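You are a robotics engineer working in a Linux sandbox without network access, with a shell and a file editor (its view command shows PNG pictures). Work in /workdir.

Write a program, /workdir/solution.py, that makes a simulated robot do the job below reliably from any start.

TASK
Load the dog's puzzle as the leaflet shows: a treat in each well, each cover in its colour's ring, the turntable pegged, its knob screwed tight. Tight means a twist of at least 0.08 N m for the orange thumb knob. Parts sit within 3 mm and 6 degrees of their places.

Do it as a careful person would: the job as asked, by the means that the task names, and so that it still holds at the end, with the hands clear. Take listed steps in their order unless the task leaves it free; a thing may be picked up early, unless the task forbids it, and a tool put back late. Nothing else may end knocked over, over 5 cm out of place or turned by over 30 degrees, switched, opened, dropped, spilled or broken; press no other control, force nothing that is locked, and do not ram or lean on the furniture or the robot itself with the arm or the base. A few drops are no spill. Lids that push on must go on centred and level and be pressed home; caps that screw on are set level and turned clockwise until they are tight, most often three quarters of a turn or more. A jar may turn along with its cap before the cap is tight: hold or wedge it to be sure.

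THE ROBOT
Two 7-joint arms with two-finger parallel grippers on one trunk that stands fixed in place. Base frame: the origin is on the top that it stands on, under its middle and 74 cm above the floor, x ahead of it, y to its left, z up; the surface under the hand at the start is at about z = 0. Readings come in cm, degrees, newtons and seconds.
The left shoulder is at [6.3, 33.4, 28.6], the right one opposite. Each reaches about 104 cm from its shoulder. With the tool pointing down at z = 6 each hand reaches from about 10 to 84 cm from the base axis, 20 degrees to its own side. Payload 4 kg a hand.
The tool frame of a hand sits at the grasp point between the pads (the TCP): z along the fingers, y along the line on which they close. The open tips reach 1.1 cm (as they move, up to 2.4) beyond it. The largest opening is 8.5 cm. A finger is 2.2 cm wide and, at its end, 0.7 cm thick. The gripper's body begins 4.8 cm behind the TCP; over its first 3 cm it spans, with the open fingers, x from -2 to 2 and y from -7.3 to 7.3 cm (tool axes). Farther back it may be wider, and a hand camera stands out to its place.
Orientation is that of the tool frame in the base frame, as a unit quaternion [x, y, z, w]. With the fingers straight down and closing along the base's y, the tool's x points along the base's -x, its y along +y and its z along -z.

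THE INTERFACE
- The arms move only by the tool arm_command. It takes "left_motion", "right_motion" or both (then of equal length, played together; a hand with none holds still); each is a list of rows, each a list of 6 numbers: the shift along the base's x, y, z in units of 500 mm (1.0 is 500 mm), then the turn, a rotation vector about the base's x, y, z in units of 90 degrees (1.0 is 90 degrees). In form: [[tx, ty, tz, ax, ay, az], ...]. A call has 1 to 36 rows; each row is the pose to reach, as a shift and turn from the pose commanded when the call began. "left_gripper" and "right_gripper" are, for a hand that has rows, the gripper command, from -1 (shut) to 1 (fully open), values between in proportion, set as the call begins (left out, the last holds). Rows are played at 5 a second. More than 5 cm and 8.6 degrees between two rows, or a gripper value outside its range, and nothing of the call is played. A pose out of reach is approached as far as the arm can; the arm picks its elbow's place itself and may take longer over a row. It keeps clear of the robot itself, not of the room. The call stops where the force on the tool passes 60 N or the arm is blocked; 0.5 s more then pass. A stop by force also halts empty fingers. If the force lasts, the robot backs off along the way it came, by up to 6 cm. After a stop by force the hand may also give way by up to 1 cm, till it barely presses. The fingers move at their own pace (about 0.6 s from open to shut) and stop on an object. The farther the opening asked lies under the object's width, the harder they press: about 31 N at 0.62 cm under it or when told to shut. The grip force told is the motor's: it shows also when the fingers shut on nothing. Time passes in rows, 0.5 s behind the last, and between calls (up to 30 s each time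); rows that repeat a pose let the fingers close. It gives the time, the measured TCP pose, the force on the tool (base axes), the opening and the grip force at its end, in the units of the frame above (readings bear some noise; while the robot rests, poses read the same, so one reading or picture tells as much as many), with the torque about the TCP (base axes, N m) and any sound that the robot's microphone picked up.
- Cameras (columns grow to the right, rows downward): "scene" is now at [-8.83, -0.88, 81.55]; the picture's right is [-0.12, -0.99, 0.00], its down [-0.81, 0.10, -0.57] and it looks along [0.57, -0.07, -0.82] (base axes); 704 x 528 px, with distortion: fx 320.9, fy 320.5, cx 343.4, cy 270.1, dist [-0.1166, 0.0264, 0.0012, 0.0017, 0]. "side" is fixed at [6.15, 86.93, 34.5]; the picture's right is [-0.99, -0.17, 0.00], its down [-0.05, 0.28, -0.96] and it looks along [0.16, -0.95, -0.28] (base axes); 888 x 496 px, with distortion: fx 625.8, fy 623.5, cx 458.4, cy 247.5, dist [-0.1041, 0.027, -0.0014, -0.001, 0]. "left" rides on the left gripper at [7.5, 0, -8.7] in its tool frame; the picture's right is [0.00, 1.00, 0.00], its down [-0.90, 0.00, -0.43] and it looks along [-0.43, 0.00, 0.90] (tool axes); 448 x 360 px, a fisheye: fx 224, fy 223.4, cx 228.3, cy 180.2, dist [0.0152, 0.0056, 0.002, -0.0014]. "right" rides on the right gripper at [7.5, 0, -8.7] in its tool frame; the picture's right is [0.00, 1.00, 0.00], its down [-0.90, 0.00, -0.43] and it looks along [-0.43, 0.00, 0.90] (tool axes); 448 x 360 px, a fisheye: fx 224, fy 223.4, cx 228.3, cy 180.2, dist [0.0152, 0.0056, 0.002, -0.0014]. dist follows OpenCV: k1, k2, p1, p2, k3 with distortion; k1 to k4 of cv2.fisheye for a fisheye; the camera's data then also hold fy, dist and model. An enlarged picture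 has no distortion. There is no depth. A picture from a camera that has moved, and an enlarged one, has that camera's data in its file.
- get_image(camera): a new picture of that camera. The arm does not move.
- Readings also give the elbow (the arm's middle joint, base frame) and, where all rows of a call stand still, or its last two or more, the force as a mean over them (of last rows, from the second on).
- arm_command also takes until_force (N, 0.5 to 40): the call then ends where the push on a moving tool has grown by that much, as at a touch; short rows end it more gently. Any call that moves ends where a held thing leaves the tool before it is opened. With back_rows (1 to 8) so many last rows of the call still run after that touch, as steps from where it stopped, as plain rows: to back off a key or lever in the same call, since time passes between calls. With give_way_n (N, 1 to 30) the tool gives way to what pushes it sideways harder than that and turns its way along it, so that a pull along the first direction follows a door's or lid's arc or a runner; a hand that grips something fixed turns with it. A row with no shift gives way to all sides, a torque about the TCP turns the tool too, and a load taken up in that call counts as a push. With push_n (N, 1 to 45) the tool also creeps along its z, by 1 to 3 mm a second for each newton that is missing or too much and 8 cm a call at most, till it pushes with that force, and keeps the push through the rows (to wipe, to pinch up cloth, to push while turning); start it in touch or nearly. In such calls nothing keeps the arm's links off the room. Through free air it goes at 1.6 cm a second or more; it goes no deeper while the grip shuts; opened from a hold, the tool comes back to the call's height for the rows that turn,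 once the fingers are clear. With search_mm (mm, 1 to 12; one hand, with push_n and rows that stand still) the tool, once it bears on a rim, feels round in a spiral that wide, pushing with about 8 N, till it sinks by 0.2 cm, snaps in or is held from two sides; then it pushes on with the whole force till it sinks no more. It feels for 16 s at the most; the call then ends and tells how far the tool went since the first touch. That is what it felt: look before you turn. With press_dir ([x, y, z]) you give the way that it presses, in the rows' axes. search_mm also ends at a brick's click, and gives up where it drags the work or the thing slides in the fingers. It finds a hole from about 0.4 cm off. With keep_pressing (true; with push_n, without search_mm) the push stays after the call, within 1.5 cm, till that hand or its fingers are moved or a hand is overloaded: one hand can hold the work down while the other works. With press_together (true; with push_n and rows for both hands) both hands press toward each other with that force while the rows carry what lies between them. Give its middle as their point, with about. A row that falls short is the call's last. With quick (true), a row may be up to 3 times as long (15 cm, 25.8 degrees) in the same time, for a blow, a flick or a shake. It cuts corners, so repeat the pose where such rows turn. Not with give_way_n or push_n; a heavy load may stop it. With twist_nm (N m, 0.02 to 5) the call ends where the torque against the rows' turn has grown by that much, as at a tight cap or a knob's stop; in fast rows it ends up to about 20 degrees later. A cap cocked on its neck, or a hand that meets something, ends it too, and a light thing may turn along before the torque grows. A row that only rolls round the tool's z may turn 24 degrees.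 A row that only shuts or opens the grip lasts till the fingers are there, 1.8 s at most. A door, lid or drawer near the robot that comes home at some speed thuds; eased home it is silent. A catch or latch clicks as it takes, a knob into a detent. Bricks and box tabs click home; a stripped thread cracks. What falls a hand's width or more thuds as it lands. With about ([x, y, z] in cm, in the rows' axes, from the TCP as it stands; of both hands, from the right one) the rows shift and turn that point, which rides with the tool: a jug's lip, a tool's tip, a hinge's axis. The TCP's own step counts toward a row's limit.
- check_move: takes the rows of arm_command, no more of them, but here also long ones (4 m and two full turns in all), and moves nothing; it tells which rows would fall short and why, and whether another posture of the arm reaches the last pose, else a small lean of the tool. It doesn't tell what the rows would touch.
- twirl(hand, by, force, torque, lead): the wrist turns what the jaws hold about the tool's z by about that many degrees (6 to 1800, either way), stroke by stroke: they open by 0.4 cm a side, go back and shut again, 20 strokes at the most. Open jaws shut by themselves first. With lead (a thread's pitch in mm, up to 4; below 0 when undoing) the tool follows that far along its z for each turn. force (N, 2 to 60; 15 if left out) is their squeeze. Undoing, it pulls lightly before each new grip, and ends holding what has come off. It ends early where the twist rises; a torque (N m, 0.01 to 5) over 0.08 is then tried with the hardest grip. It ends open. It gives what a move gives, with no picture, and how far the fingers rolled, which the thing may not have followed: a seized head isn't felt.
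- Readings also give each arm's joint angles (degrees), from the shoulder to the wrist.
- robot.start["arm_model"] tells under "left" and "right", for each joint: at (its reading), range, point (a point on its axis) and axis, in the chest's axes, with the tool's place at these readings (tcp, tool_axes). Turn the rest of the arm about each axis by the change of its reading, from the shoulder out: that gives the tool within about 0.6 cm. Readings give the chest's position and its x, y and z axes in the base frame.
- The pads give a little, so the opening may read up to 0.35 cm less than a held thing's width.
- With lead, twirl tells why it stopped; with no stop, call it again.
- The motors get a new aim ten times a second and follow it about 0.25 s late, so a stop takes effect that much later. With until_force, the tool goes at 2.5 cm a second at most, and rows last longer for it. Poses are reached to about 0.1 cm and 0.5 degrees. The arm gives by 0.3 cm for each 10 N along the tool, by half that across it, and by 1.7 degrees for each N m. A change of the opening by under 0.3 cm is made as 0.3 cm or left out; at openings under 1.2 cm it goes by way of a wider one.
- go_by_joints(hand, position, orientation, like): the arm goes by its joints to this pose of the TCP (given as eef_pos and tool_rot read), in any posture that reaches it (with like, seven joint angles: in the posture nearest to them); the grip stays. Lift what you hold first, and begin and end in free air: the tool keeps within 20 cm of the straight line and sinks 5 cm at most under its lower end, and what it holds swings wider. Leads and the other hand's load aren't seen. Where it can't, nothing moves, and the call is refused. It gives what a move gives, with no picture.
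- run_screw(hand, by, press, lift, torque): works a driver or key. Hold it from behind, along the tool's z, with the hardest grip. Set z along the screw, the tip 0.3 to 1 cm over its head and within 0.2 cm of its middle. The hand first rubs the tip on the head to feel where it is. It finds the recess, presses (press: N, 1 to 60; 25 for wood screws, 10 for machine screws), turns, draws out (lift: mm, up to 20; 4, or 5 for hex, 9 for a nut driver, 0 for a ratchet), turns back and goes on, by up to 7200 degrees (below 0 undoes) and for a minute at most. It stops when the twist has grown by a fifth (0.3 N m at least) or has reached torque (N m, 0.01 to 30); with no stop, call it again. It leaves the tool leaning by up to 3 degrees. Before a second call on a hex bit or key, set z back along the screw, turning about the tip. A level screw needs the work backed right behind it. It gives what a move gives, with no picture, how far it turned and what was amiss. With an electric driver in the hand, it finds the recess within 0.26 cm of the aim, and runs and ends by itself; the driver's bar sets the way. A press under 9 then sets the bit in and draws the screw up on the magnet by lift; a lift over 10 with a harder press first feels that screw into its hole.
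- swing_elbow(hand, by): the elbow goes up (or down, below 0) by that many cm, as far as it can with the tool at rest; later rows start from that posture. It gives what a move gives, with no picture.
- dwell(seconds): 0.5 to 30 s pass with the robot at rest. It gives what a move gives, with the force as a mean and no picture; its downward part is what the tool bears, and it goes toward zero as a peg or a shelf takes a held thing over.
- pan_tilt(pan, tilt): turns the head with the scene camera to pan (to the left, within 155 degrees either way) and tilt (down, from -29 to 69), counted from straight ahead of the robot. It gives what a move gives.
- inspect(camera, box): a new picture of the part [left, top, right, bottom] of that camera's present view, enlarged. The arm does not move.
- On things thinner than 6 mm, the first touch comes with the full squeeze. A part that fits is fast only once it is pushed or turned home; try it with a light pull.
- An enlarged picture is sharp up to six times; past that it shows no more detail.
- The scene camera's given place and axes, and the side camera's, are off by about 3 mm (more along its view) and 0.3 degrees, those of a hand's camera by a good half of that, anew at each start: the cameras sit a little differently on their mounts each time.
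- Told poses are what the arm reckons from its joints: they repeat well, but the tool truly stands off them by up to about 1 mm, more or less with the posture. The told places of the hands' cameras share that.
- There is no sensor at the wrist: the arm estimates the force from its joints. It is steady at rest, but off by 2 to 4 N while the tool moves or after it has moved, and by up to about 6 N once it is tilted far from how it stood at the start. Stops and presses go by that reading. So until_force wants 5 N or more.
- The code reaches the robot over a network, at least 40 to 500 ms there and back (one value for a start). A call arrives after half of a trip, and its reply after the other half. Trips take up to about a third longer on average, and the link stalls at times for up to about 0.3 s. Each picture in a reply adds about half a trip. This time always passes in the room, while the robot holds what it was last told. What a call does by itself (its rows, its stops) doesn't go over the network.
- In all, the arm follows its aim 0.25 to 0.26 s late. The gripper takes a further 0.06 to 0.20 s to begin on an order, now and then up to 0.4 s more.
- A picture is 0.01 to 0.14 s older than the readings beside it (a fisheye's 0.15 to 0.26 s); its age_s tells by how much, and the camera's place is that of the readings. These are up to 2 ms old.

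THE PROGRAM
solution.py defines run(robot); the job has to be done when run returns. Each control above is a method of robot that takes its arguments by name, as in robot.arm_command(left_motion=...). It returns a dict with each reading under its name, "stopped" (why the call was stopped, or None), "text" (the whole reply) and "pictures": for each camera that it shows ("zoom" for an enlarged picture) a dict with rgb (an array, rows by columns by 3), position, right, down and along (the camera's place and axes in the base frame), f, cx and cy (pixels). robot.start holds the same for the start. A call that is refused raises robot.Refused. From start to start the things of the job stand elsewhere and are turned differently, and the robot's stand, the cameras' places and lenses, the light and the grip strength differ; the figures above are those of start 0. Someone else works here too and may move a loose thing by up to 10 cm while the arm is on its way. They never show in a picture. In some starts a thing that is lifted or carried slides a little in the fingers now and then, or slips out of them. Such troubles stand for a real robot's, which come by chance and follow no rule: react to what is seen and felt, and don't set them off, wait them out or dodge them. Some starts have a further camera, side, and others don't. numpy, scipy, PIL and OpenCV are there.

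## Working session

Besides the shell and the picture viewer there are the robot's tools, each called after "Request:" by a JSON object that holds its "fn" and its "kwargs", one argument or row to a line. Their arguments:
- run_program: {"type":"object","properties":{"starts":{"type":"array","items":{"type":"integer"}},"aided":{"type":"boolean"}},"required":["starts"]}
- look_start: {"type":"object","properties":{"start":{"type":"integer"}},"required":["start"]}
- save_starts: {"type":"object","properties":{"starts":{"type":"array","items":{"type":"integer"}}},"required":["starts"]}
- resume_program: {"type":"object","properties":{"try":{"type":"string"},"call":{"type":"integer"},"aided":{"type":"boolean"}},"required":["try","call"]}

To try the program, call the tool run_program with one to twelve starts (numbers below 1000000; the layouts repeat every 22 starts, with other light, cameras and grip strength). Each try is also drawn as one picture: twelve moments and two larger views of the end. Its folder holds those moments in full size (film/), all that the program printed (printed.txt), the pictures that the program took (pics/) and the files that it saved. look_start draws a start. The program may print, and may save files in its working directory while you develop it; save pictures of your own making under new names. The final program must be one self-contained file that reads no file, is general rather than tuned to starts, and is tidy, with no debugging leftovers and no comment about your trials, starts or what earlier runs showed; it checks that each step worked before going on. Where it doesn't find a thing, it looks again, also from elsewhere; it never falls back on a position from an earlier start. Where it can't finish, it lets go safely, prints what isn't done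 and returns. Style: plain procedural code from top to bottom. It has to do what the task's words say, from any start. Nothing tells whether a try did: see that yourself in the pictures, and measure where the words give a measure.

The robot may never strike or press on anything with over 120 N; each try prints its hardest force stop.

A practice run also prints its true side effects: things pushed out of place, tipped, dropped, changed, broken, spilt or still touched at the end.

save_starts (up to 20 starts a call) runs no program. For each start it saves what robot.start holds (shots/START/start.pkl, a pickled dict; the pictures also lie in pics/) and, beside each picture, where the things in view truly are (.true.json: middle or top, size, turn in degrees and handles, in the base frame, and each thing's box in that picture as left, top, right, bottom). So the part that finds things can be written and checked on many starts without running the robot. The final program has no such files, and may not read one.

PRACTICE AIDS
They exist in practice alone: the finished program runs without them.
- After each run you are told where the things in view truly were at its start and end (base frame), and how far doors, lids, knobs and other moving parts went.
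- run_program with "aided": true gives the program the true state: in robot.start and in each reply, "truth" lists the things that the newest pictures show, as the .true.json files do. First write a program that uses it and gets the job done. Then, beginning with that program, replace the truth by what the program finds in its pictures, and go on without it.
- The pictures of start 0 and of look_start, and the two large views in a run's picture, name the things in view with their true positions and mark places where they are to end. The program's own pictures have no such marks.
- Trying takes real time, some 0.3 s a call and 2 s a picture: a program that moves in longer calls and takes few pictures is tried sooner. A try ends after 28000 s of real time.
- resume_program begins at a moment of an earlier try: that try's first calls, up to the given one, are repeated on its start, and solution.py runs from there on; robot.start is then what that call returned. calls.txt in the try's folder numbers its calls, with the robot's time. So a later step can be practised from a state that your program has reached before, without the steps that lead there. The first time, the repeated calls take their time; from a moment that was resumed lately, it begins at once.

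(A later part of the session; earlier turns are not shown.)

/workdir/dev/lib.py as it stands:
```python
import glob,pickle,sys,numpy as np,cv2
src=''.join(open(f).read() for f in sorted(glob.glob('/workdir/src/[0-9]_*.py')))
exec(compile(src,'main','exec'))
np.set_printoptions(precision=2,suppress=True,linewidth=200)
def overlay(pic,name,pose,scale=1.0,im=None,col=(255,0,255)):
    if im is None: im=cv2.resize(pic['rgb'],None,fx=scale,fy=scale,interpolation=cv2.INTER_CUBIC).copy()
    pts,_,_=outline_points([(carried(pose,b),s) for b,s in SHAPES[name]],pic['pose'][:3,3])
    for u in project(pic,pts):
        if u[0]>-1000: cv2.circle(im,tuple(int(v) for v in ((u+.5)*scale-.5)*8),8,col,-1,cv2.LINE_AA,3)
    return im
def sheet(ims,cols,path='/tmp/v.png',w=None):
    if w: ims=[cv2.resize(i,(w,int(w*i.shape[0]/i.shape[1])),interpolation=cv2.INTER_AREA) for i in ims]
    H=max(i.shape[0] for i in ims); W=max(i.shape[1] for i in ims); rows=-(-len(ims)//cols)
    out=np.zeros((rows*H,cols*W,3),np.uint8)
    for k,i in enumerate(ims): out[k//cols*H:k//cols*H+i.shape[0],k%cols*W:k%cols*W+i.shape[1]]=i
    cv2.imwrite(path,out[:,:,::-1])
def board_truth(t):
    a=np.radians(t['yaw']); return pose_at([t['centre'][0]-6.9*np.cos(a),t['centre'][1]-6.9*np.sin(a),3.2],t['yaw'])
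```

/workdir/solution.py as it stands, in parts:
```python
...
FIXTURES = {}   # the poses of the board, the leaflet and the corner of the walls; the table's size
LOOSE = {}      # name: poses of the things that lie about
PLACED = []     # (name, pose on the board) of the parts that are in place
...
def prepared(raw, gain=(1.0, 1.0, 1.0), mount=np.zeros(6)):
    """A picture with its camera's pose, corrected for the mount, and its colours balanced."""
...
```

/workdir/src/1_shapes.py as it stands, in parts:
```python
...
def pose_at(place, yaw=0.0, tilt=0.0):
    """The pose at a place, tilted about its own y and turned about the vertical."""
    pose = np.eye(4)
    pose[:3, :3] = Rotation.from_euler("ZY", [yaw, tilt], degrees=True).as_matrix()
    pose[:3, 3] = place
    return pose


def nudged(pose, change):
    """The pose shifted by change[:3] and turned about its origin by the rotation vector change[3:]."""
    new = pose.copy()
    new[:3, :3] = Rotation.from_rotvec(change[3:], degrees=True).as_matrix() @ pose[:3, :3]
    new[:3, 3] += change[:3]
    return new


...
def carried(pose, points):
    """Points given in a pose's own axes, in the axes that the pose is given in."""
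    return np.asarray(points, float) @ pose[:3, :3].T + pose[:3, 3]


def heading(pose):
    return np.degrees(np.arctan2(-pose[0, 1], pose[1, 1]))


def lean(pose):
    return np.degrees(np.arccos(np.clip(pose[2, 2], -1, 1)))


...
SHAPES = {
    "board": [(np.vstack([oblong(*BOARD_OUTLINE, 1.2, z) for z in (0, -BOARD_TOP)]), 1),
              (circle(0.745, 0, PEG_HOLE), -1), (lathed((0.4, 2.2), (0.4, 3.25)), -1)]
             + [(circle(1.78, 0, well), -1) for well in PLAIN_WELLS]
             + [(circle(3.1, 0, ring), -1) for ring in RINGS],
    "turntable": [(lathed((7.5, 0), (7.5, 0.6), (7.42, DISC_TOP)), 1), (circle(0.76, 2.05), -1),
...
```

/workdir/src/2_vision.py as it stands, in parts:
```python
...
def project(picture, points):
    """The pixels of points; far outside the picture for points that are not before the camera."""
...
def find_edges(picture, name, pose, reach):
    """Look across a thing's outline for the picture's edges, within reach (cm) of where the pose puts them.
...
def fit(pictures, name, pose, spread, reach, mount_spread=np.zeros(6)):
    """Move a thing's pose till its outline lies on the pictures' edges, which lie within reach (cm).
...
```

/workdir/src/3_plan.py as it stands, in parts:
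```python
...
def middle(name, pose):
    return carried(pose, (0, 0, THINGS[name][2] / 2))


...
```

View /tmp/v.png

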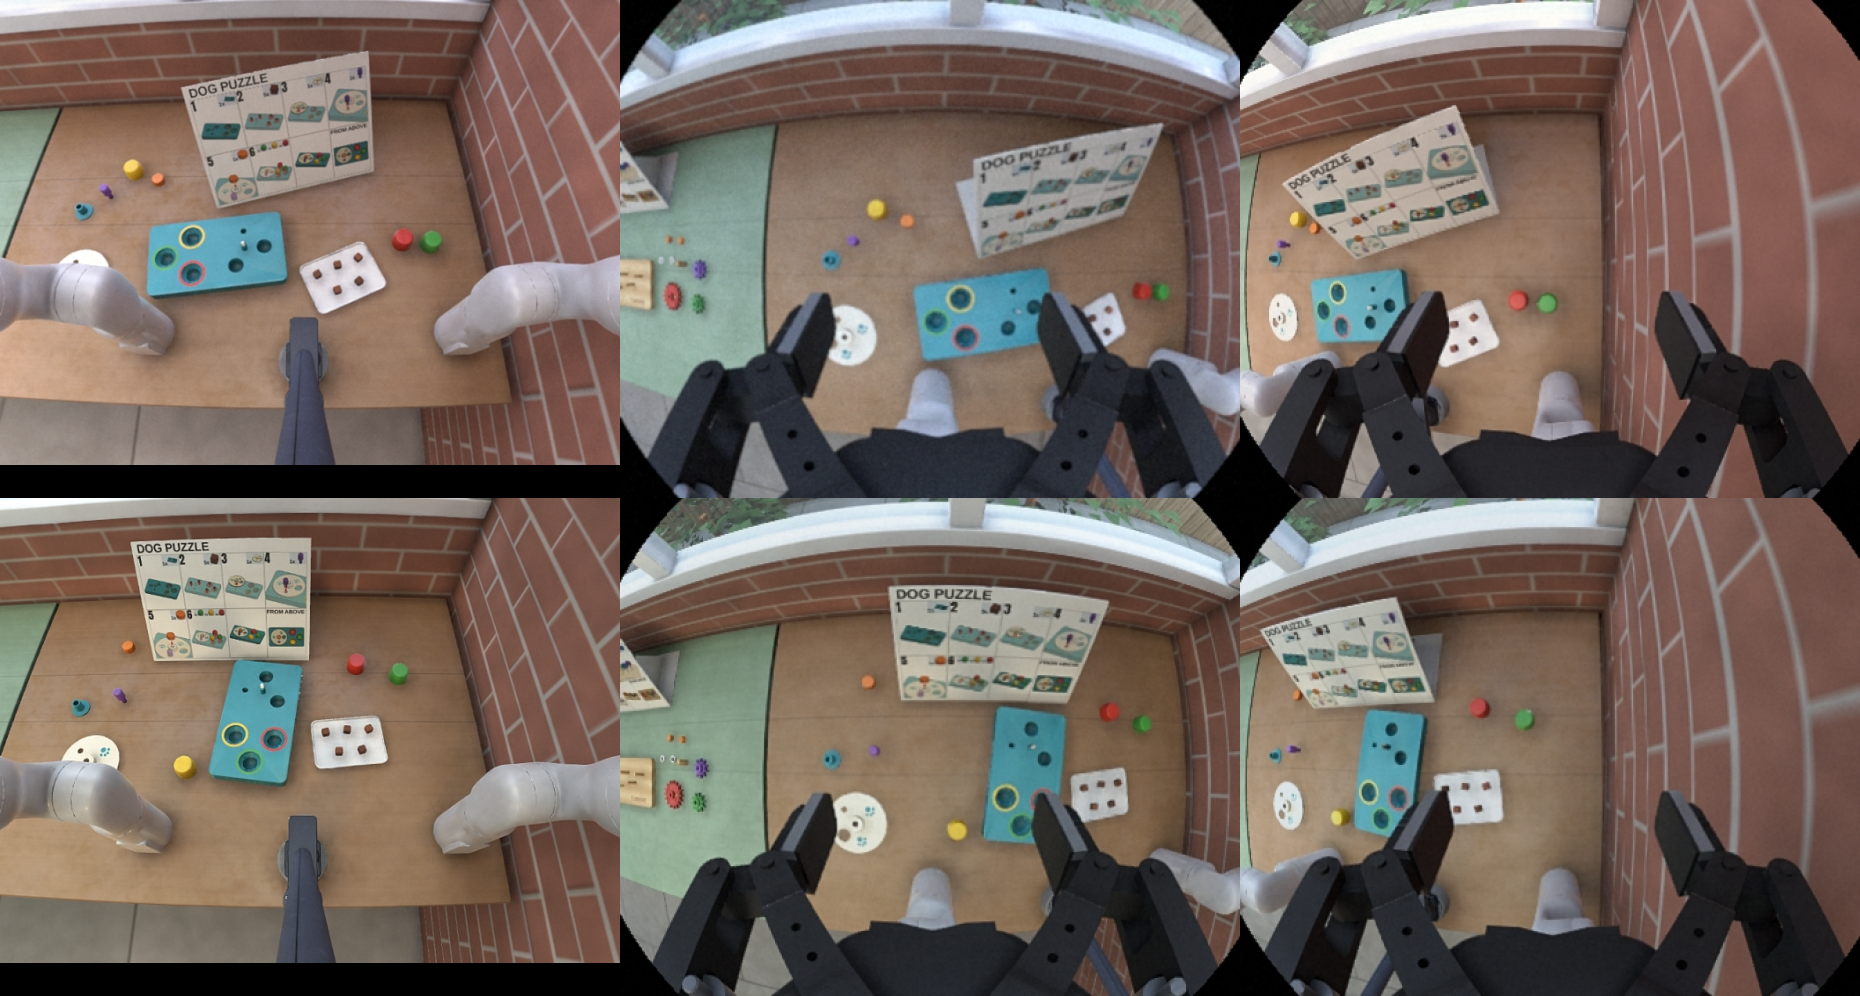

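```bash
cd /workdir && cat > dev/harvest.py <<'E'
# replays runs with their own solution.py and dumps the perception calls
import sys,glob,pickle,io,os,numpy as np,cv2
def harvest(d):
    g={}; src=open(d+'/solution.py').read(); exec(compile(src,'sol','exec'),g)
    class Diverged(BaseException): pass
    class Fake:
        class Refused(Exception): pass
        def __init__(s):
            s.start,s.rec=pickle.load(open(d+'/rec.pkl','rb')); s.i=0
            s.files=[f for f in sorted(glob.glob(d+'/pics/*.png'),key=lambda f:int(os.path.basename(f).split('_')[0])) if not os.path.basename(f).startswith('000_')]; s.k=0
        def __getattr__(s,n):
            def f(**k):
                if s.i>=len(s.rec) or s.rec[s.i][0]!=n: raise Diverged(s.i,n)
                r=s.rec[s.i][2]; s.i+=1
                if isinstance(r,str): raise s.Refused(r)
                r=dict(r); r['pictures']={c:dict(p) for c,p in r['pictures'].items()}
                for c,p in r['pictures'].items():
                    p['rgb']=cv2.imread(s.files[s.k])[:,:,::-1].copy(); p['file']=s.files[s.k]; s.k+=1
                return r
            return f
    out=[]; pics=[]; import copy
    op=g['prepared']
    def prep(raw,gain=(1.,1.,1.),mount=np.zeros(6)):
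        if np.any(np.array(gain)!=1): pics.append(({k:v for k,v in raw.items() if k!='rgb'},np.array(gain),np.array(mount)))
        return op(raw,gain,mount)
    g['prepared']=prep
    def wrap(n):
        f=g[n]
        def h(*a):
            k=len(pics); st=copy.deepcopy({x:g[x] for x in('FIXTURES','LOOSE','PLACED')})
            r=f(*a); hand=a[1] if len(a)>1 and a[1] in('left','right') else None
            out.append(dict(call=n,run=d,n=g['_N'][0],args=[x for x in a[1:] if not isinstance(x,dict)],result=r,pics=pics[k-(n=='measure_held'):],state=st,after=copy.deepcopy(g['FIXTURES']),truth=g['_TRUTH'][0],hand=g['hand_pose'](hand) if hand else None))
            return r
        g[n]=h
    for n in('survey','sight','measure_held','seated_pose'): wrap(n)
    try: g['run'](Fake(),io.StringIO())
    except Diverged as e: print('diverged',d,e)
    pickle.dump(out,open(d+'/calls.pkl','wb'))
for d in sum((glob.glob(a) for a in sys.argv[1:]),[]): harvest(d)
E
cat >> dev/lib.py <<'E'
TN={'red cover':'red puzzle cover','yellow cover':'yellow puzzle cover','green cover':'green puzzle cover','turntable':'puzzle turntable','peg':'locking peg','knob':'orange thumb knob','treat':'dog treat','board':'puzzle board','stand':'peg stand'}
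def calls(kind,*pats):
    for d in sorted(sum((glob.glob('/workdir/runs/'+p) for p in pats),[])):
        try: C=pickle.load(open(d+'/calls.pkl','rb'))
        except FileNotFoundError: continue
        for c in C:
            if c['call']==kind: yield c
def pic(entry):
    raw,gain,mount=entry; f=raw['file'] if raw['file'].startswith('/') else '/workdir/'+raw['file']
    return prepared({**raw,'rgb':cv2.imread(f)[:,:,::-1].copy()},gain,mount)
def restore(c):
    import copy
    st=copy.deepcopy(c['state'])
    FIXTURES.clear(); FIXTURES.update(st['FIXTURES']); LOOSE.clear(); LOOSE.update(st['LOOSE']); PLACED[:]=st['PLACED']
def truth_of(c,name,point):
    T=[t for t in c['truth'] or [] if t['name']==TN[name]]
    return min(T,key=lambda t:np.linalg.norm(point-t['centre'])) if T else None
E
(time python3 dev/harvest.py 'runs/010_*' 'runs/011_start[1456]' 'runs/011_start1[01]' > /tmp/h1.txt 2>&1) & (python3 dev/harvest.py 'runs/011_start[789]' 'runs/011_start1[345]' > /tmp/h2.txt 2>&1); wait; cat /tmp/h1.txt /tmp/h2.txt | cut -c1-150
```

```text
Done: the puzzle is loaded.
sim 686.7 real 13 calls 421
Done: the puzzle is loaded.
sim 705.1 real 14 calls 438
Done: the puzzle is loaded.
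sim 679.3 real 13 calls 405
Done: the puzzle is loaded.
sim 697.0 real 14 calls 430
Stopped: the turntable could not be brought to its place. Not done: turntable, peg, knob, green cover, yellow cover, red cover.
sim 743.4 real 41 calls 477
Done: the puzzle is loaded.
sim 809.8 real 17 calls 426
Done: the puzzle is loaded.
sim 832.2 real 14 calls 416
Stopped: the turntable could not be brought to its place. Not done: turntable, peg, knob, green cover, yellow cover, red cover.
sim 343.7 real 43 calls 327
Done: the puzzle is loaded.
sim 698.7 real 18 calls 426
Done: the puzzle is loaded.
sim 737.5 real 14 calls 455
Stopped: the knob could not be brought to its place. Not done: knob, green cover, yellow cover, red cover.
sim 554.5 real 46 calls 405
Done: the puzzle is loaded.
sim 925.9 real 16 calls 490
Done: the puzzle is loaded.
sim 767.6 real 12 calls 435
Done: the puzzle is loaded.
sim 661.9 real 18 calls 435
Done: the puzzle is loaded.
sim 878.3 real 18 calls 469
real	3m8.759s
user	2m37.081s
sys	0m8.705s
```

```bash
cd /workdir && cat > /tmp/h.py <<'E'
exec(open('/workdir/dev/lib.py').read())
import collections
R=collections.defaultdict(list)
for c in calls('measure_held','01*'):
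    hand,name,held=c['args']; frame=c['hand']; p=pic(c['pics'][-1])
    t=truth_of(c,name,middle(name,frame@held))
    if t is None: continue
    P=[{**p,'pose':np.linalg.inv(frame)@p['pose']}]
    spin=2.0*(name=='turntable')
    a,sa,_=fit(P,name,held,[0.3,0.3,0,0,0,spin],0.8)
    b,sb,_=fit(P,name,held,[0.3,0.3,1.0,0,0,spin],0.8)
    d,sd,_=fit(P,name,held,[0.3,0.3,1.0,0,5,spin],0.8)
    true_dz=t['centre'][2]-middle(name,frame@held)[2]
    R[name.split()[-1]].append([true_dz,*(a-held)[:3,3][[0]],sa,*(b-held)[:3,3][[0,2]],sb,*(d-held)[:3,3][[0,2]],lean(np.linalg.inv(held)@d),sd,lean(held)])
    if true_dz<-0.17: print(c['run'],name,np.array(R[name.split()[-1]][-1]))
print('truedz | dx share | dx dz share | dx dz pitch share | tilt')
for n,v in R.items():
    v=np.array(v); v=v[v[:,0]>-0.17]; print(n,len(v)); print(v.mean(0)); print(v.std(0)); print(v.min(0)); print(v.max(0))
E
python3 /tmp/h.py
```

```text
runs/011_start8 treat [-0.24  0.08  0.75 -0.34 -0.55  0.62 -0.11 -0.41  5.69  0.74  0.11]
runs/011_start8 treat [-0.25  0.14  0.79 -0.28 -0.55  0.66 -0.12 -0.52  6.48  0.93  0.16]
runs/011_start8 peg [-0.24  0.08  0.69 -0.03 -0.23  0.85 -0.04 -0.26  0.47  0.9   7.93]
truedz | dx share | dx dz share | dx dz pitch share | tilt
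treat 73
[ 0.02  0.    0.71 -0.19 -0.25  0.78 -0.1  -0.23  4.18  0.86  6.12]
[0.04 0.04 0.07 0.13 0.16 0.14 0.07 0.1  1.83 0.14 5.46]
[-0.06 -0.08  0.47 -0.6  -0.65  0.47 -0.3  -0.6   0.35  0.57  0.  ]
[ 0.1   0.12  0.88  0.05  0.09  1.    0.05 -0.04  6.64  1.   16.26]
turntable 13
[-0.01  0.03  0.76  0.05  0.07  0.8   0.05  0.07  0.16  0.8   2.69]
[0.05 0.04 0.04 0.05 0.05 0.04 0.05 0.05 0.12 0.04 4.76]
[-0.09 -0.05  0.63 -0.03 -0.07  0.68 -0.03 -0.07  0.04  0.69  0.16]
[ 0.09  0.08  0.82  0.14  0.13  0.85  0.14  0.13  0.48  0.85 16.03]
peg 12
[ 0.01 -0.04  0.9  -0.07 -0.05  0.92 -0.11 -0.17  1.16  0.91  2.89]
[0.03 0.08 0.03 0.07 0.02 0.03 0.08 0.13 1.01 0.11 5.87]
[-0.03 -0.19  0.83 -0.2  -0.09  0.85 -0.24 -0.6   0.23  0.55  0.11]
[ 0.05  0.08  0.94  0.03 -0.01  0.95  0.03 -0.08  4.4   0.97 16.24]
knob 13
[ 0.01 -0.06  0.83  0.    0.09  0.86 -0.    0.09  0.42  0.85  0.24]
[0.03 0.07 0.05 0.07 0.05 0.05 0.06 0.05 0.15 0.05 0.14]
[-0.02 -0.18  0.76 -0.16  0.03  0.7  -0.15  0.04  0.21  0.71  0.  ]
[0.08 0.02 0.92 0.09 0.19 0.91 0.08 0.2  0.63 0.92 0.51]
cover 36
[ 0.01 -0.02  0.83 -0.01  0.02  0.83  0.01  0.03  2.54  0.82  4.19]
[0.04 0.04 0.04 0.04 0.03 0.04 0.05 0.11 2.62 0.06 8.69]
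[-0.07 -0.11  0.74 -0.09 -0.05  0.74 -0.06 -0.07  0.05  0.65  0.  ]
[ 0.09  0.13  0.94  0.12  0.07  0.93  0.14  0.53 13.92  0.91 32.16]
```

```bash
cd /workdir && cat > /tmp/h2.py <<'E'
exec(open('/workdir/dev/lib.py').read())
ims=[]
for i,c in enumerate(c for c in calls('measure_held','011*') if c['args'][1]=='treat'):
    if i%7: continue
    hand,name,held=c['args']; frame=c['hand']; p=pic(c['pics'][-1])
    P=[{**p,'pose':np.linalg.inv(frame)@p['pose']}]
    a,sa,_=fit(P,name,held,[0.3,0.3,0,0,0,0],0.8)
    ims.append(overlay(P[0],name,a,1.25))
print(ims[0].shape)
sheet(ims[:8],4,'/tmp/v.png')
E
python3 /tmp/h2.py
```

```text
(560, 560, 3)
```

View /tmp/v.png

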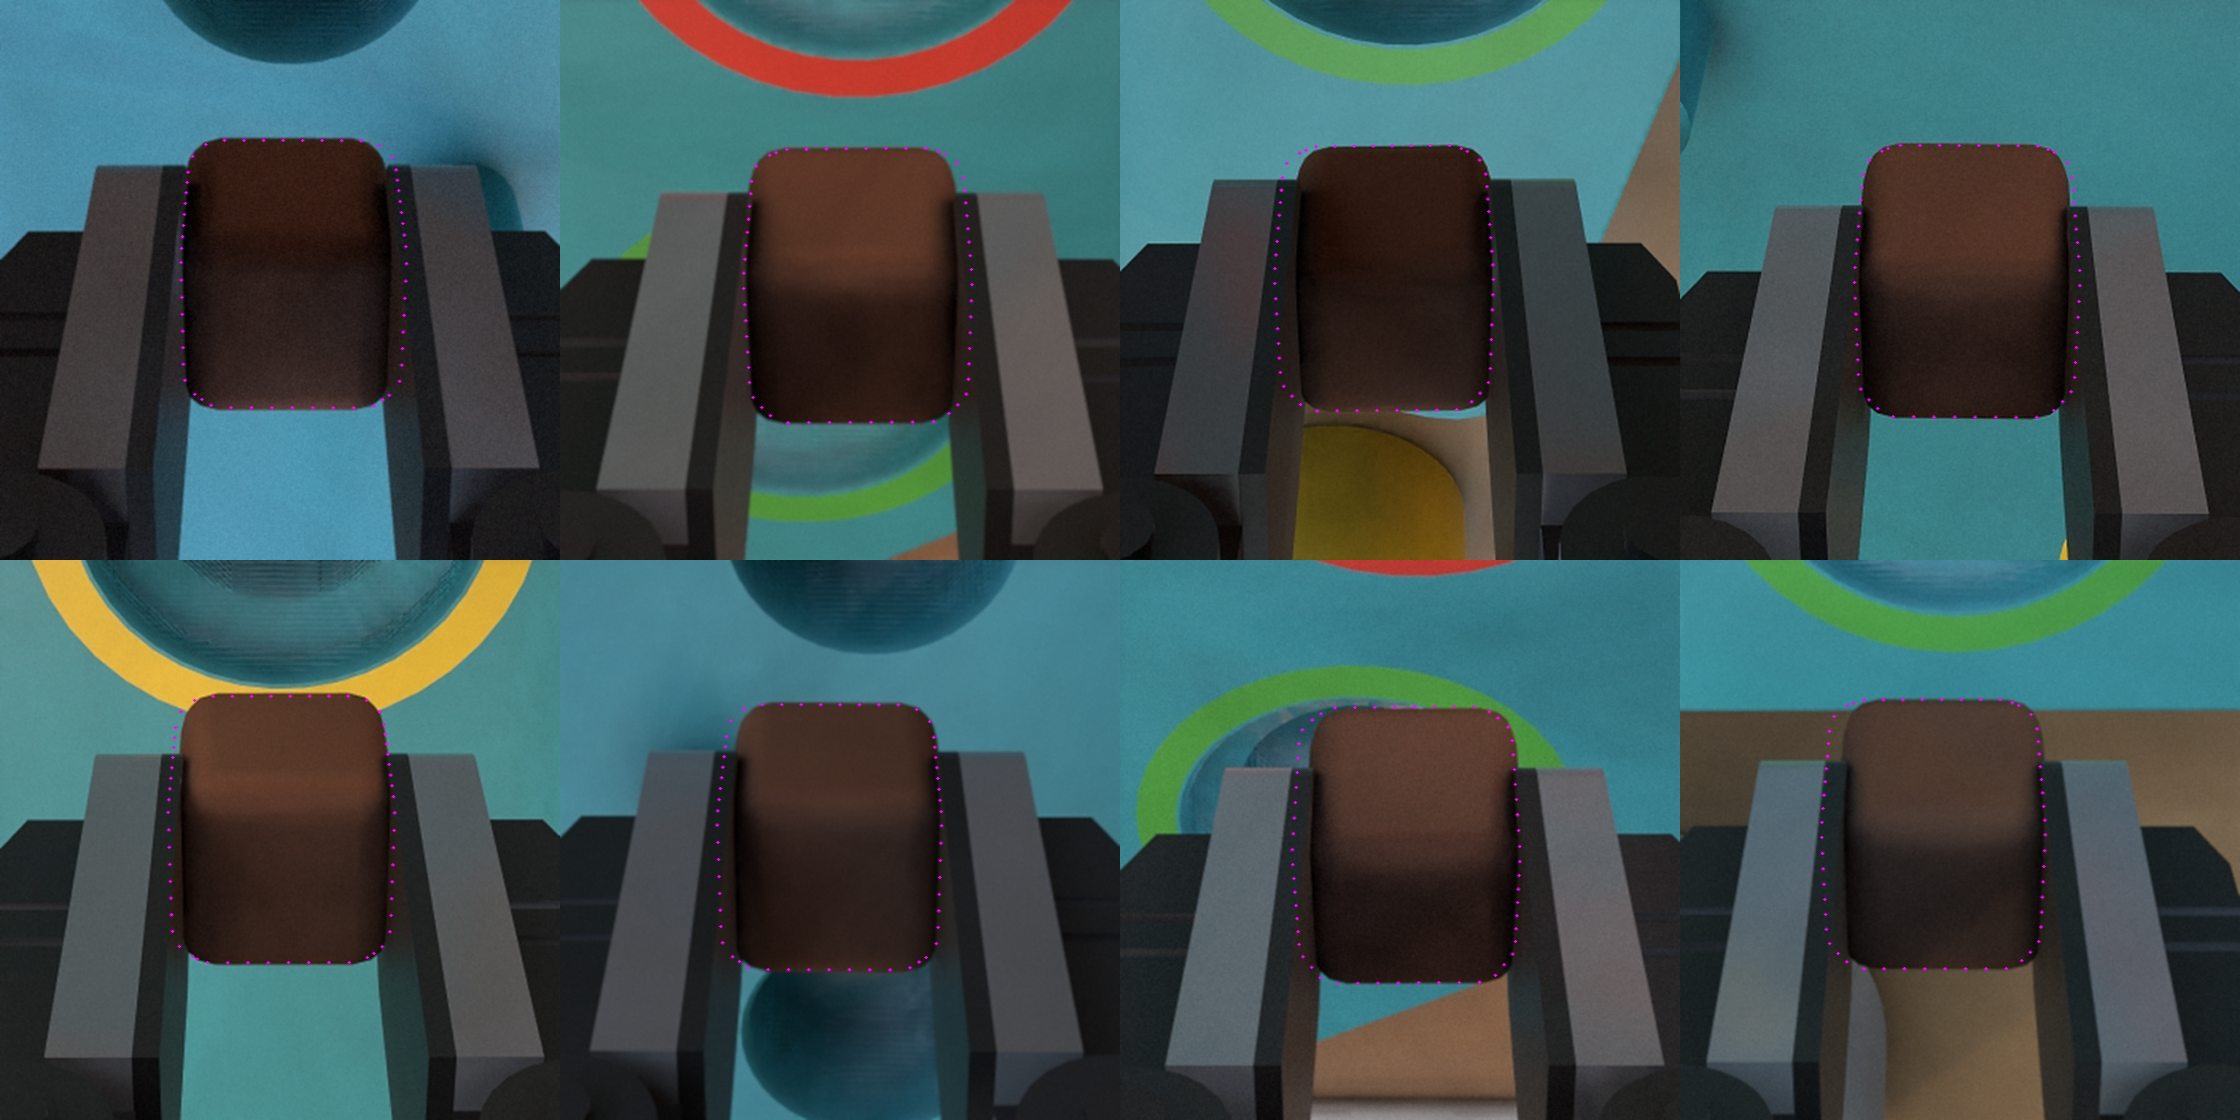

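```bash
cd /workdir && for s in 4 6 9 13; do grep -E "gripper': -1.0" runs/011_start$s/log.txt | sed -E 's/.* w ([0-9.]+) .*/\1/' | tr '\n' ' '; echo; done; python3 - <<'E'
import json,pickle
t=json.load(open('/workdir/shots/0/pics/000_scene.true.json')) if False else None
import glob
f=glob.glob('/workdir/shots/0/**/*scene*.true.json',recursive=True); t=json.load(open(f[0]))
t=t if isinstance(t,list) else t.get('things',t)
for x in t: print({k:v for k,v in x.items() if k not in('box',)})
s,rec=pickle.load(open('/workdir/runs/011_start4/rec.pkl','rb'))
for n,k,r in rec:
    if k.get('right_gripper')==-1 or k.get('left_gripper')==-1: print(r['left_gripper_width'],r['left_gripper_force'],r['right_gripper_width'],r['right_gripper_force'])
E
cat > /tmp/h3.py <<'E'
exec(open('/workdir/dev/lib.py').read())
ims=[]
for i,c in enumerate(c for c in calls('sight','011*') if c['args'][1]=='treat' and c['result'] is not None):
    if i%19: continue
    p=pic(c['pics'][-1]); ims.append(overlay(p,'treat',c['result'],1.0))
for i,c in enumerate(c for c in calls('seated_pose','011*') if c['args'][1]=='treat' and c['result'] is not None):
    if i%15: continue
    p=pic(c['pics'][-1]); ims.insert(0,p['rgb'])
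sheet(ims[:12],4,'/tmp/v.png')
E
python3 /tmp/h3.py
```

```text
1.65 1.60 1.60 1.65 1.65 3.73 2.15 3.20 4.65 4.65 4.65 
1.64 1.61 1.64 1.61 1.61 3.69 2.17 3.19 4.65 4.65 4.65 
1.65 1.65 1.65 1.65 1.65 3.75 2.15 3.20 4.67 4.67 4.67 
1.64 1.64 1.64 1.60 1.64 3.68 2.16 3.21 4.63 4.68 4.63 
{'name': 'puzzle board', 'centre': [24.3, -12.0, 3.2], 'size': [31.6, 17.6, 6.4], 'yaw': -101.0, 'tilt': 0, 'foot_top_z': [0.0, 6.5]}
{'name': 'dog treat', 'centre': [33.2, -37.9, 1.3], 'size': [1.7, 1.7, 1.7], 'yaw': -97.0, 'tilt': 0, 'foot_top_z': [0.4, 2.1]}
{'name': 'dog treat', 'centre': [32.0, -43.0, 1.3], 'size': [1.7, 1.7, 1.7], 'yaw': -117.0, 'tilt': 0, 'foot_top_z': [0.4, 2.1]}
{'name': 'dog treat', 'centre': [30.3, -47.9, 1.3], 'size': [1.7, 1.7, 1.7], 'yaw': -85.0, 'tilt': 0, 'foot_top_z': [0.4, 2.1]}
{'name': 'dog treat', 'centre': [27.5, -39.0, 1.3], 'size': [1.7, 1.7, 1.7], 'yaw': -110.0, 'tilt': 0, 'foot_top_z': [0.4, 2.1]}
{'name': 'dog treat', 'centre': [26.0, -44.2, 1.3], 'size': [1.7, 1.7, 1.7], 'yaw': -91.0, 'tilt': 0, 'foot_top_z': [0.4, 2.1]}
{'name': 'red puzzle cover', 'centre': [20.8, -57.9, 1.9], 'size': [4.7, 4.7, 3.7], 'yaw': 139.0, 'tilt': 0, 'foot_top_z': [0.0, 3.7]}
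{'name': 'yellow puzzle cover', 'centre': [34.3, 36.6, 1.9], 'size': [4.7, 4.7, 3.7], 'yaw': 33.0, 'tilt': 0, 'foot_top_z': [0.0, 3.7]}
{'name': 'green puzzle cover', 'centre': [43.9, -24.5, 1.9], 'size': [4.7, 4.7, 3.7], 'yaw': 145.0, 'tilt': 0, 'foot_top_z': [0.0, 3.7]}
{'name': 'puzzle turntable', 'centre': [19.5, 16.5, 1.0], 'size': [14.9, 14.9, 2.0], 'yaw': 69.0, 'tilt': 0, 'foot_top_z': [0.0, 2.1]}
{'name': 'locking peg', 'centre': [40.3, 2.2, 2.6], 'size': [2.2, 2.2, 5.2], 'yaw': -101.0, 'tilt': 0, 'foot_top_z': [0.0, 5.2]}
{'name': 'orange thumb knob', 'centre': [48.7, 8.2, 0.9], 'size': [3.2, 3.2, 1.8], 'yaw': -161.0, 'tilt': 0, 'foot_top_z': [0.0, 1.8]}
{'name': 'leaflet', 'centre': [62.9, -13.5, 13.3], 'size': [42.0, 19.3, 26.5], 'yaw': -90.0, 'tilt': 0, 'foot_top_z': [0.0, 26.5]}
{'name': 'treat tray', 'centre': [29.3, -42.3, 0.4], 'size': [17.0, 12.5, 0.8], 'yaw': -105.0, 'tilt': 0, 'foot_top_z': [0.0, 0.8]}
1.65 35.8 8.53 0.0
1.6 35.5 8.53 0.0
1.6 35.7 8.53 0.0
1.65 35.6 8.53 0.0
1.65 35.7 8.53 0.0
2.52 0.0 3.73 35.8
2.15 35.7 4.55 0.1
3.2 35.5 4.55 0.1
5.4 0.1 4.65 35.5
5.4 0.1 4.65 35.7
5.4 0.0 4.65 35.6
```

View /tmp/v.png

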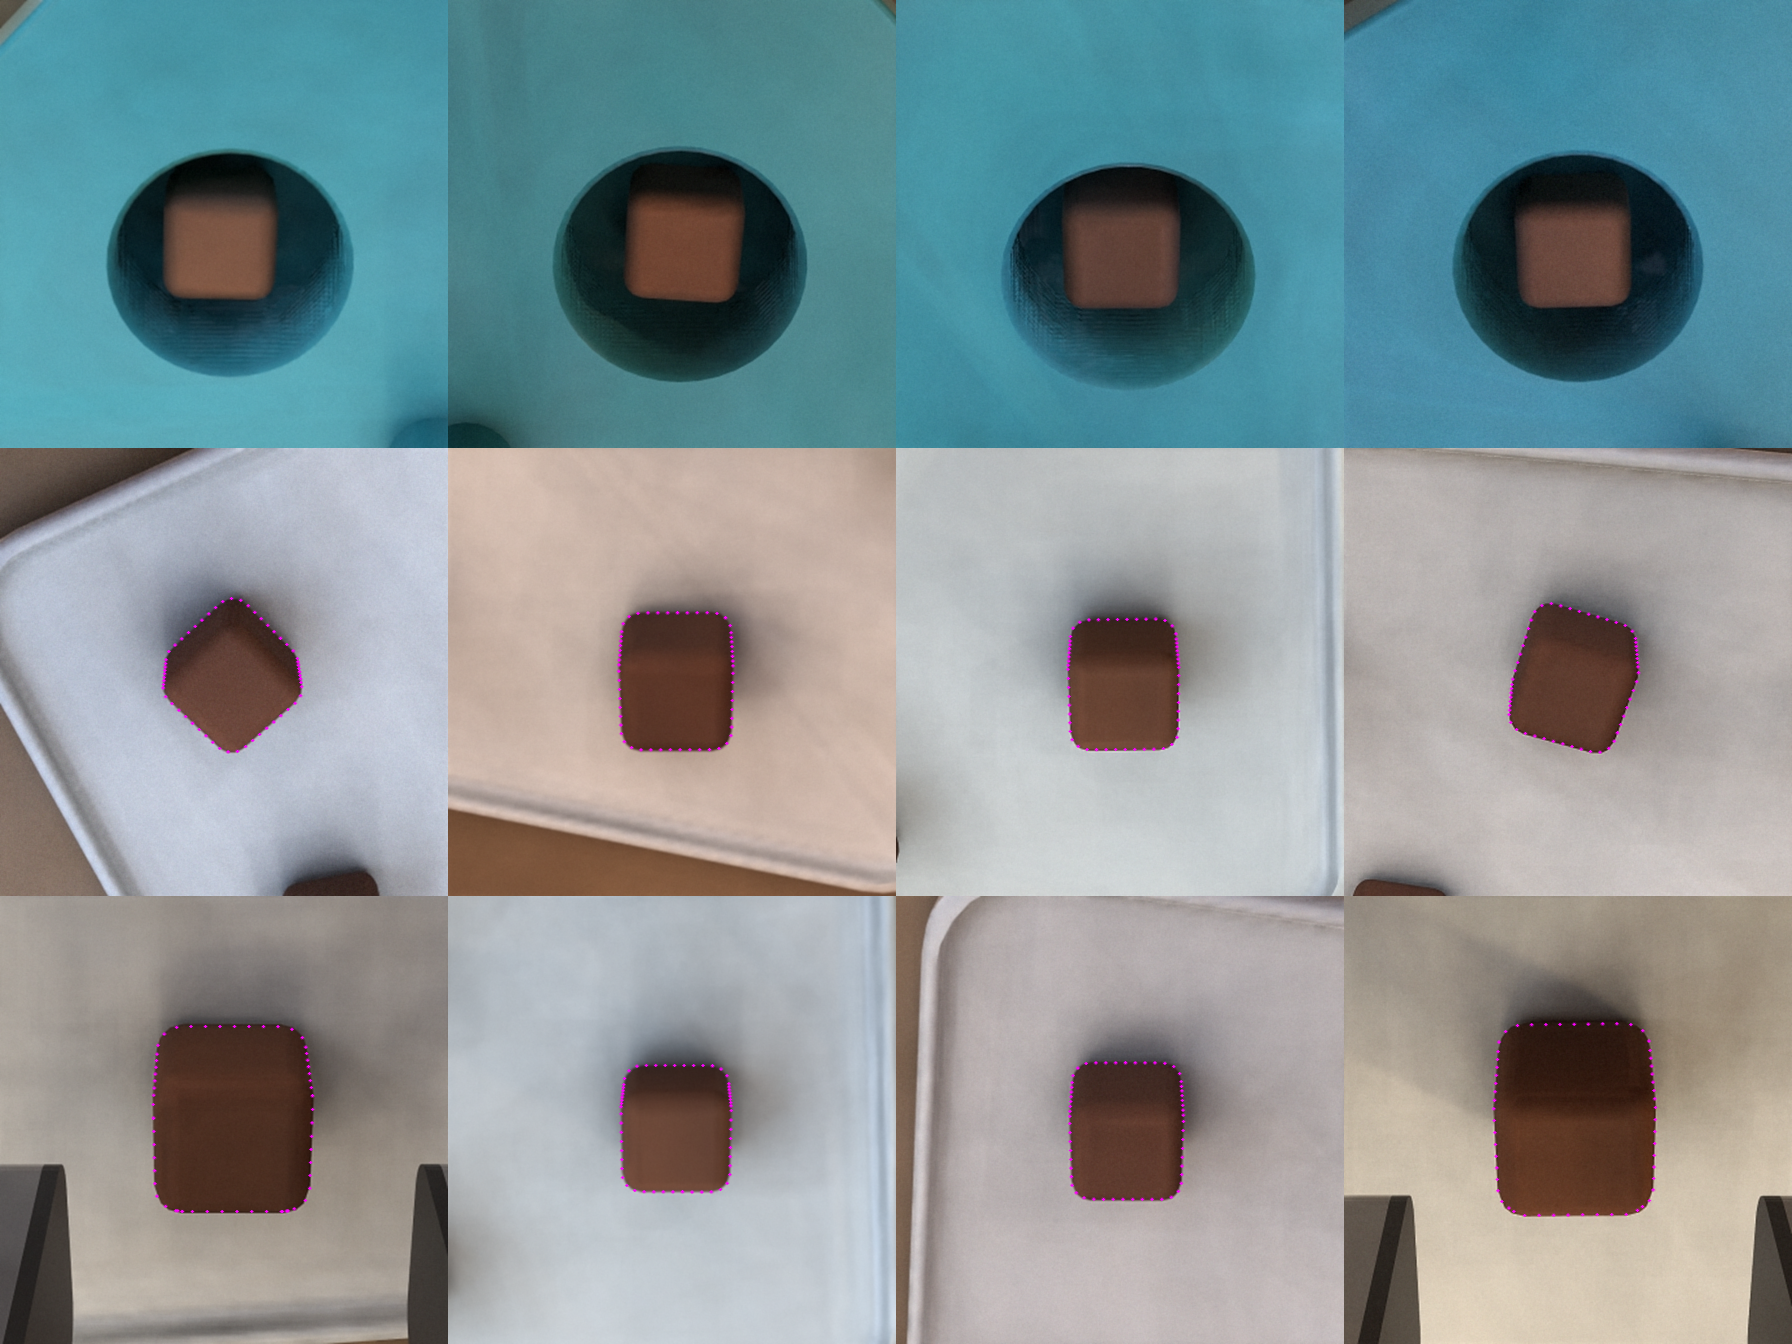

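```bash
cd /workdir && cat > /tmp/h4.py <<'E'
exec(open('/workdir/dev/lib.py').read())
base=SHAPES['treat'][0][0].copy()
def widths(p,pose,spread):
    # fit with scale in x and y of the treat
    best=None
    pose,share,_=fit([p],'treat',pose,spread,0.8)
    sc=np.ones(2)
    for reach in (0.19,0.15,0.1,0.06):
        SHAPES['treat']=[(base*(*sc,1),1)]
        pts,px,nr,noise,_=find_edges(p,'treat',pose,reach); pts=pts/(*sc,1)
        f=lambda v:((project(p,carried(nudged(pose,np.r_[v[:2],0,0,0,v[2]]),pts*(*v[3:],1)))-px)*nr).sum(1)/noise
        r=least_squares(f,np.r_[0,0,0,sc],loss='cauchy'); pose=nudged(pose,np.r_[r.x[:2],0,0,0,r.x[2]]); sc=r.x[3:]
    SHAPES['treat']=[(base,1)]
    return sc*1.7
H=[];W=[];T=[]
for c in calls('measure_held','011*'):
    hand,name,held=c['args']
    if name!='treat': continue
    fr=c['hand']; pose=fr@held; pose=pose@pose_at((0,0,0),90*round((heading(fr)-heading(pose))/90))
    H.append(widths(pic(c['pics'][-1]),pose,[.3,.3,0,0,0,0]))
for c in calls('seated_pose','011*'):
    hand,name,seat=c['args']
    if name!='treat': continue
    fr=c['hand']; pose=pose_at((c['after']['board']@seat)[:3,3],heading(fr))
    W.append(widths(pic(c['pics'][-1]),pose,[.3,.3,0,0,0,10]))
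    t=truth_of(c,'treat',pose[:3,3]); T.append(t['size'])
for n,v in (('held',H),('well',W),('truth',T)): print(n,np.percentile(v,[10,50,90],axis=0).T)
print(truth_of(c,'treat',pose[:3,3]))
E
python3 /tmp/h4.py
```

```text
held [[1.71 1.74 1.76]
 [1.57 1.67 1.78]]
well [[1.54 1.72 1.85]
 [1.69 1.7  1.74]]
truth [[1.7 1.7 1.7]
 [1.7 1.7 1.7]
 [1.7 1.7 1.7]]
{'name': 'dog treat', 'centre': [20.7, -17.8, 1.9], 'size': [1.7, 1.7, 1.7], 'yaw': -118.0, 'tilt': 0, 'foot_top_z': [1.0, 2.7]}
```

```bash
cd /workdir && cat > dev/moves.py <<'E'
# jumps of things in the logged truth that the hands did not cause, and slides in the hand
import sys,glob,pickle,numpy as np
for d in sorted(sum((glob.glob(a) for a in sys.argv[1:]),[])):
    s,rec=pickle.load(open(d+'/rec.pkl','rb'))
    last={}; treats=[]
    for i,(n,k,r) in enumerate([('start',{},s)]+rec):
        if isinstance(r,str) or not r.get('truth') or (i and not r['pictures']): continue
        for t in r['truth']:
            c=np.array(t['centre']); nm=t['name']
            low=t['foot_top_z'][0]<0.6
            if nm=='dog treat':
                if low and not any(np.linalg.norm(c-o)<0.6 for o in treats):
                    if len(treats)>=5: print(d,i,'t',r.get('time'),'new treat place',c,t['tilt'])
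                    treats.append(c)
                continue
            if nm in last and low and np.linalg.norm(c-last[nm][0])>0.6: print(d,last[nm][1],'..',i,'t',r.get('time'),nm,last[nm][0],'->',c,'tilt',t['tilt'])
            last[nm]=(c,i)
E
python3 dev/moves.py 'runs/01*'; grep -n -B1 -A12 "install  treat \[12.30 4" runs/011_start9/log.txt | grep -v " fit " | cut -c1-160 | head -20
```

```text
runs/011_start9 134 t None new treat place [ 24.5 -34.2   1.3] 0
125-105  170.0 SEATED treat <2.25 3.90 -2.20 y-0.0 l0.0> ERR [0.02, 0.13, -0.05] yaw 14.9 tilt 0
126:105  170.0 >> install  treat [12.30 4.60]
127-105  170.0 >> pick  left treat <19.13 -35.69 0.40 y-0.0 l0.0> <19.36 -35.69 3.63 y-0.0 l8.0>
128-106  170.0       . arm l {'left_gripper': -0.22352941176470598} [24.18 -1.41 12.50] w 3.33 F [-0.50 -0.90 0.00] [63, 25, 0, 113, 0, 42, -48]   
129-107  172.7       . go_ l  [19.35 -35.70 12.67] w 3.33 F [-0.90 -0.60 0.20] [76, 69, 1, 21, -9, 92, -75]   
133-110  179.2 sight treat <19.20 -35.67 0.40 y-15.0 l0.0> ERR [0.0, 0.13, -0.05] yaw -0.0 tilt 0
134-110  179.2 picked None
135-111  179.2       . arm l {'left_gripper': -0.21647058823529408} [19.38 -35.69 12.71] w 3.33 F [-1.10 -0.50 0.50] [76, 69, 1, 21, -9, 92, -75]   
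136-112  181.6       . arm l  [19.33 -35.65 17.68] w 3.33 F [0.30 -1.30 -0.40] [76, 73, 1, 3, -9, 106, -78]   
137-113  183.2       . arm r {'right_gripper': 1.0} [32.06 -32.04 62.00] w 8.53 F [2.00 -1.60 0.00] [5, -18, 0, 68, 3, 100, -4]   
138-114  184.5       . go_ l  [46.69 -3.57 50.29] w 3.33 F [0.60 -0.10 -0.50] [41, 27, 2, 36, -4, 103, -40]   
```

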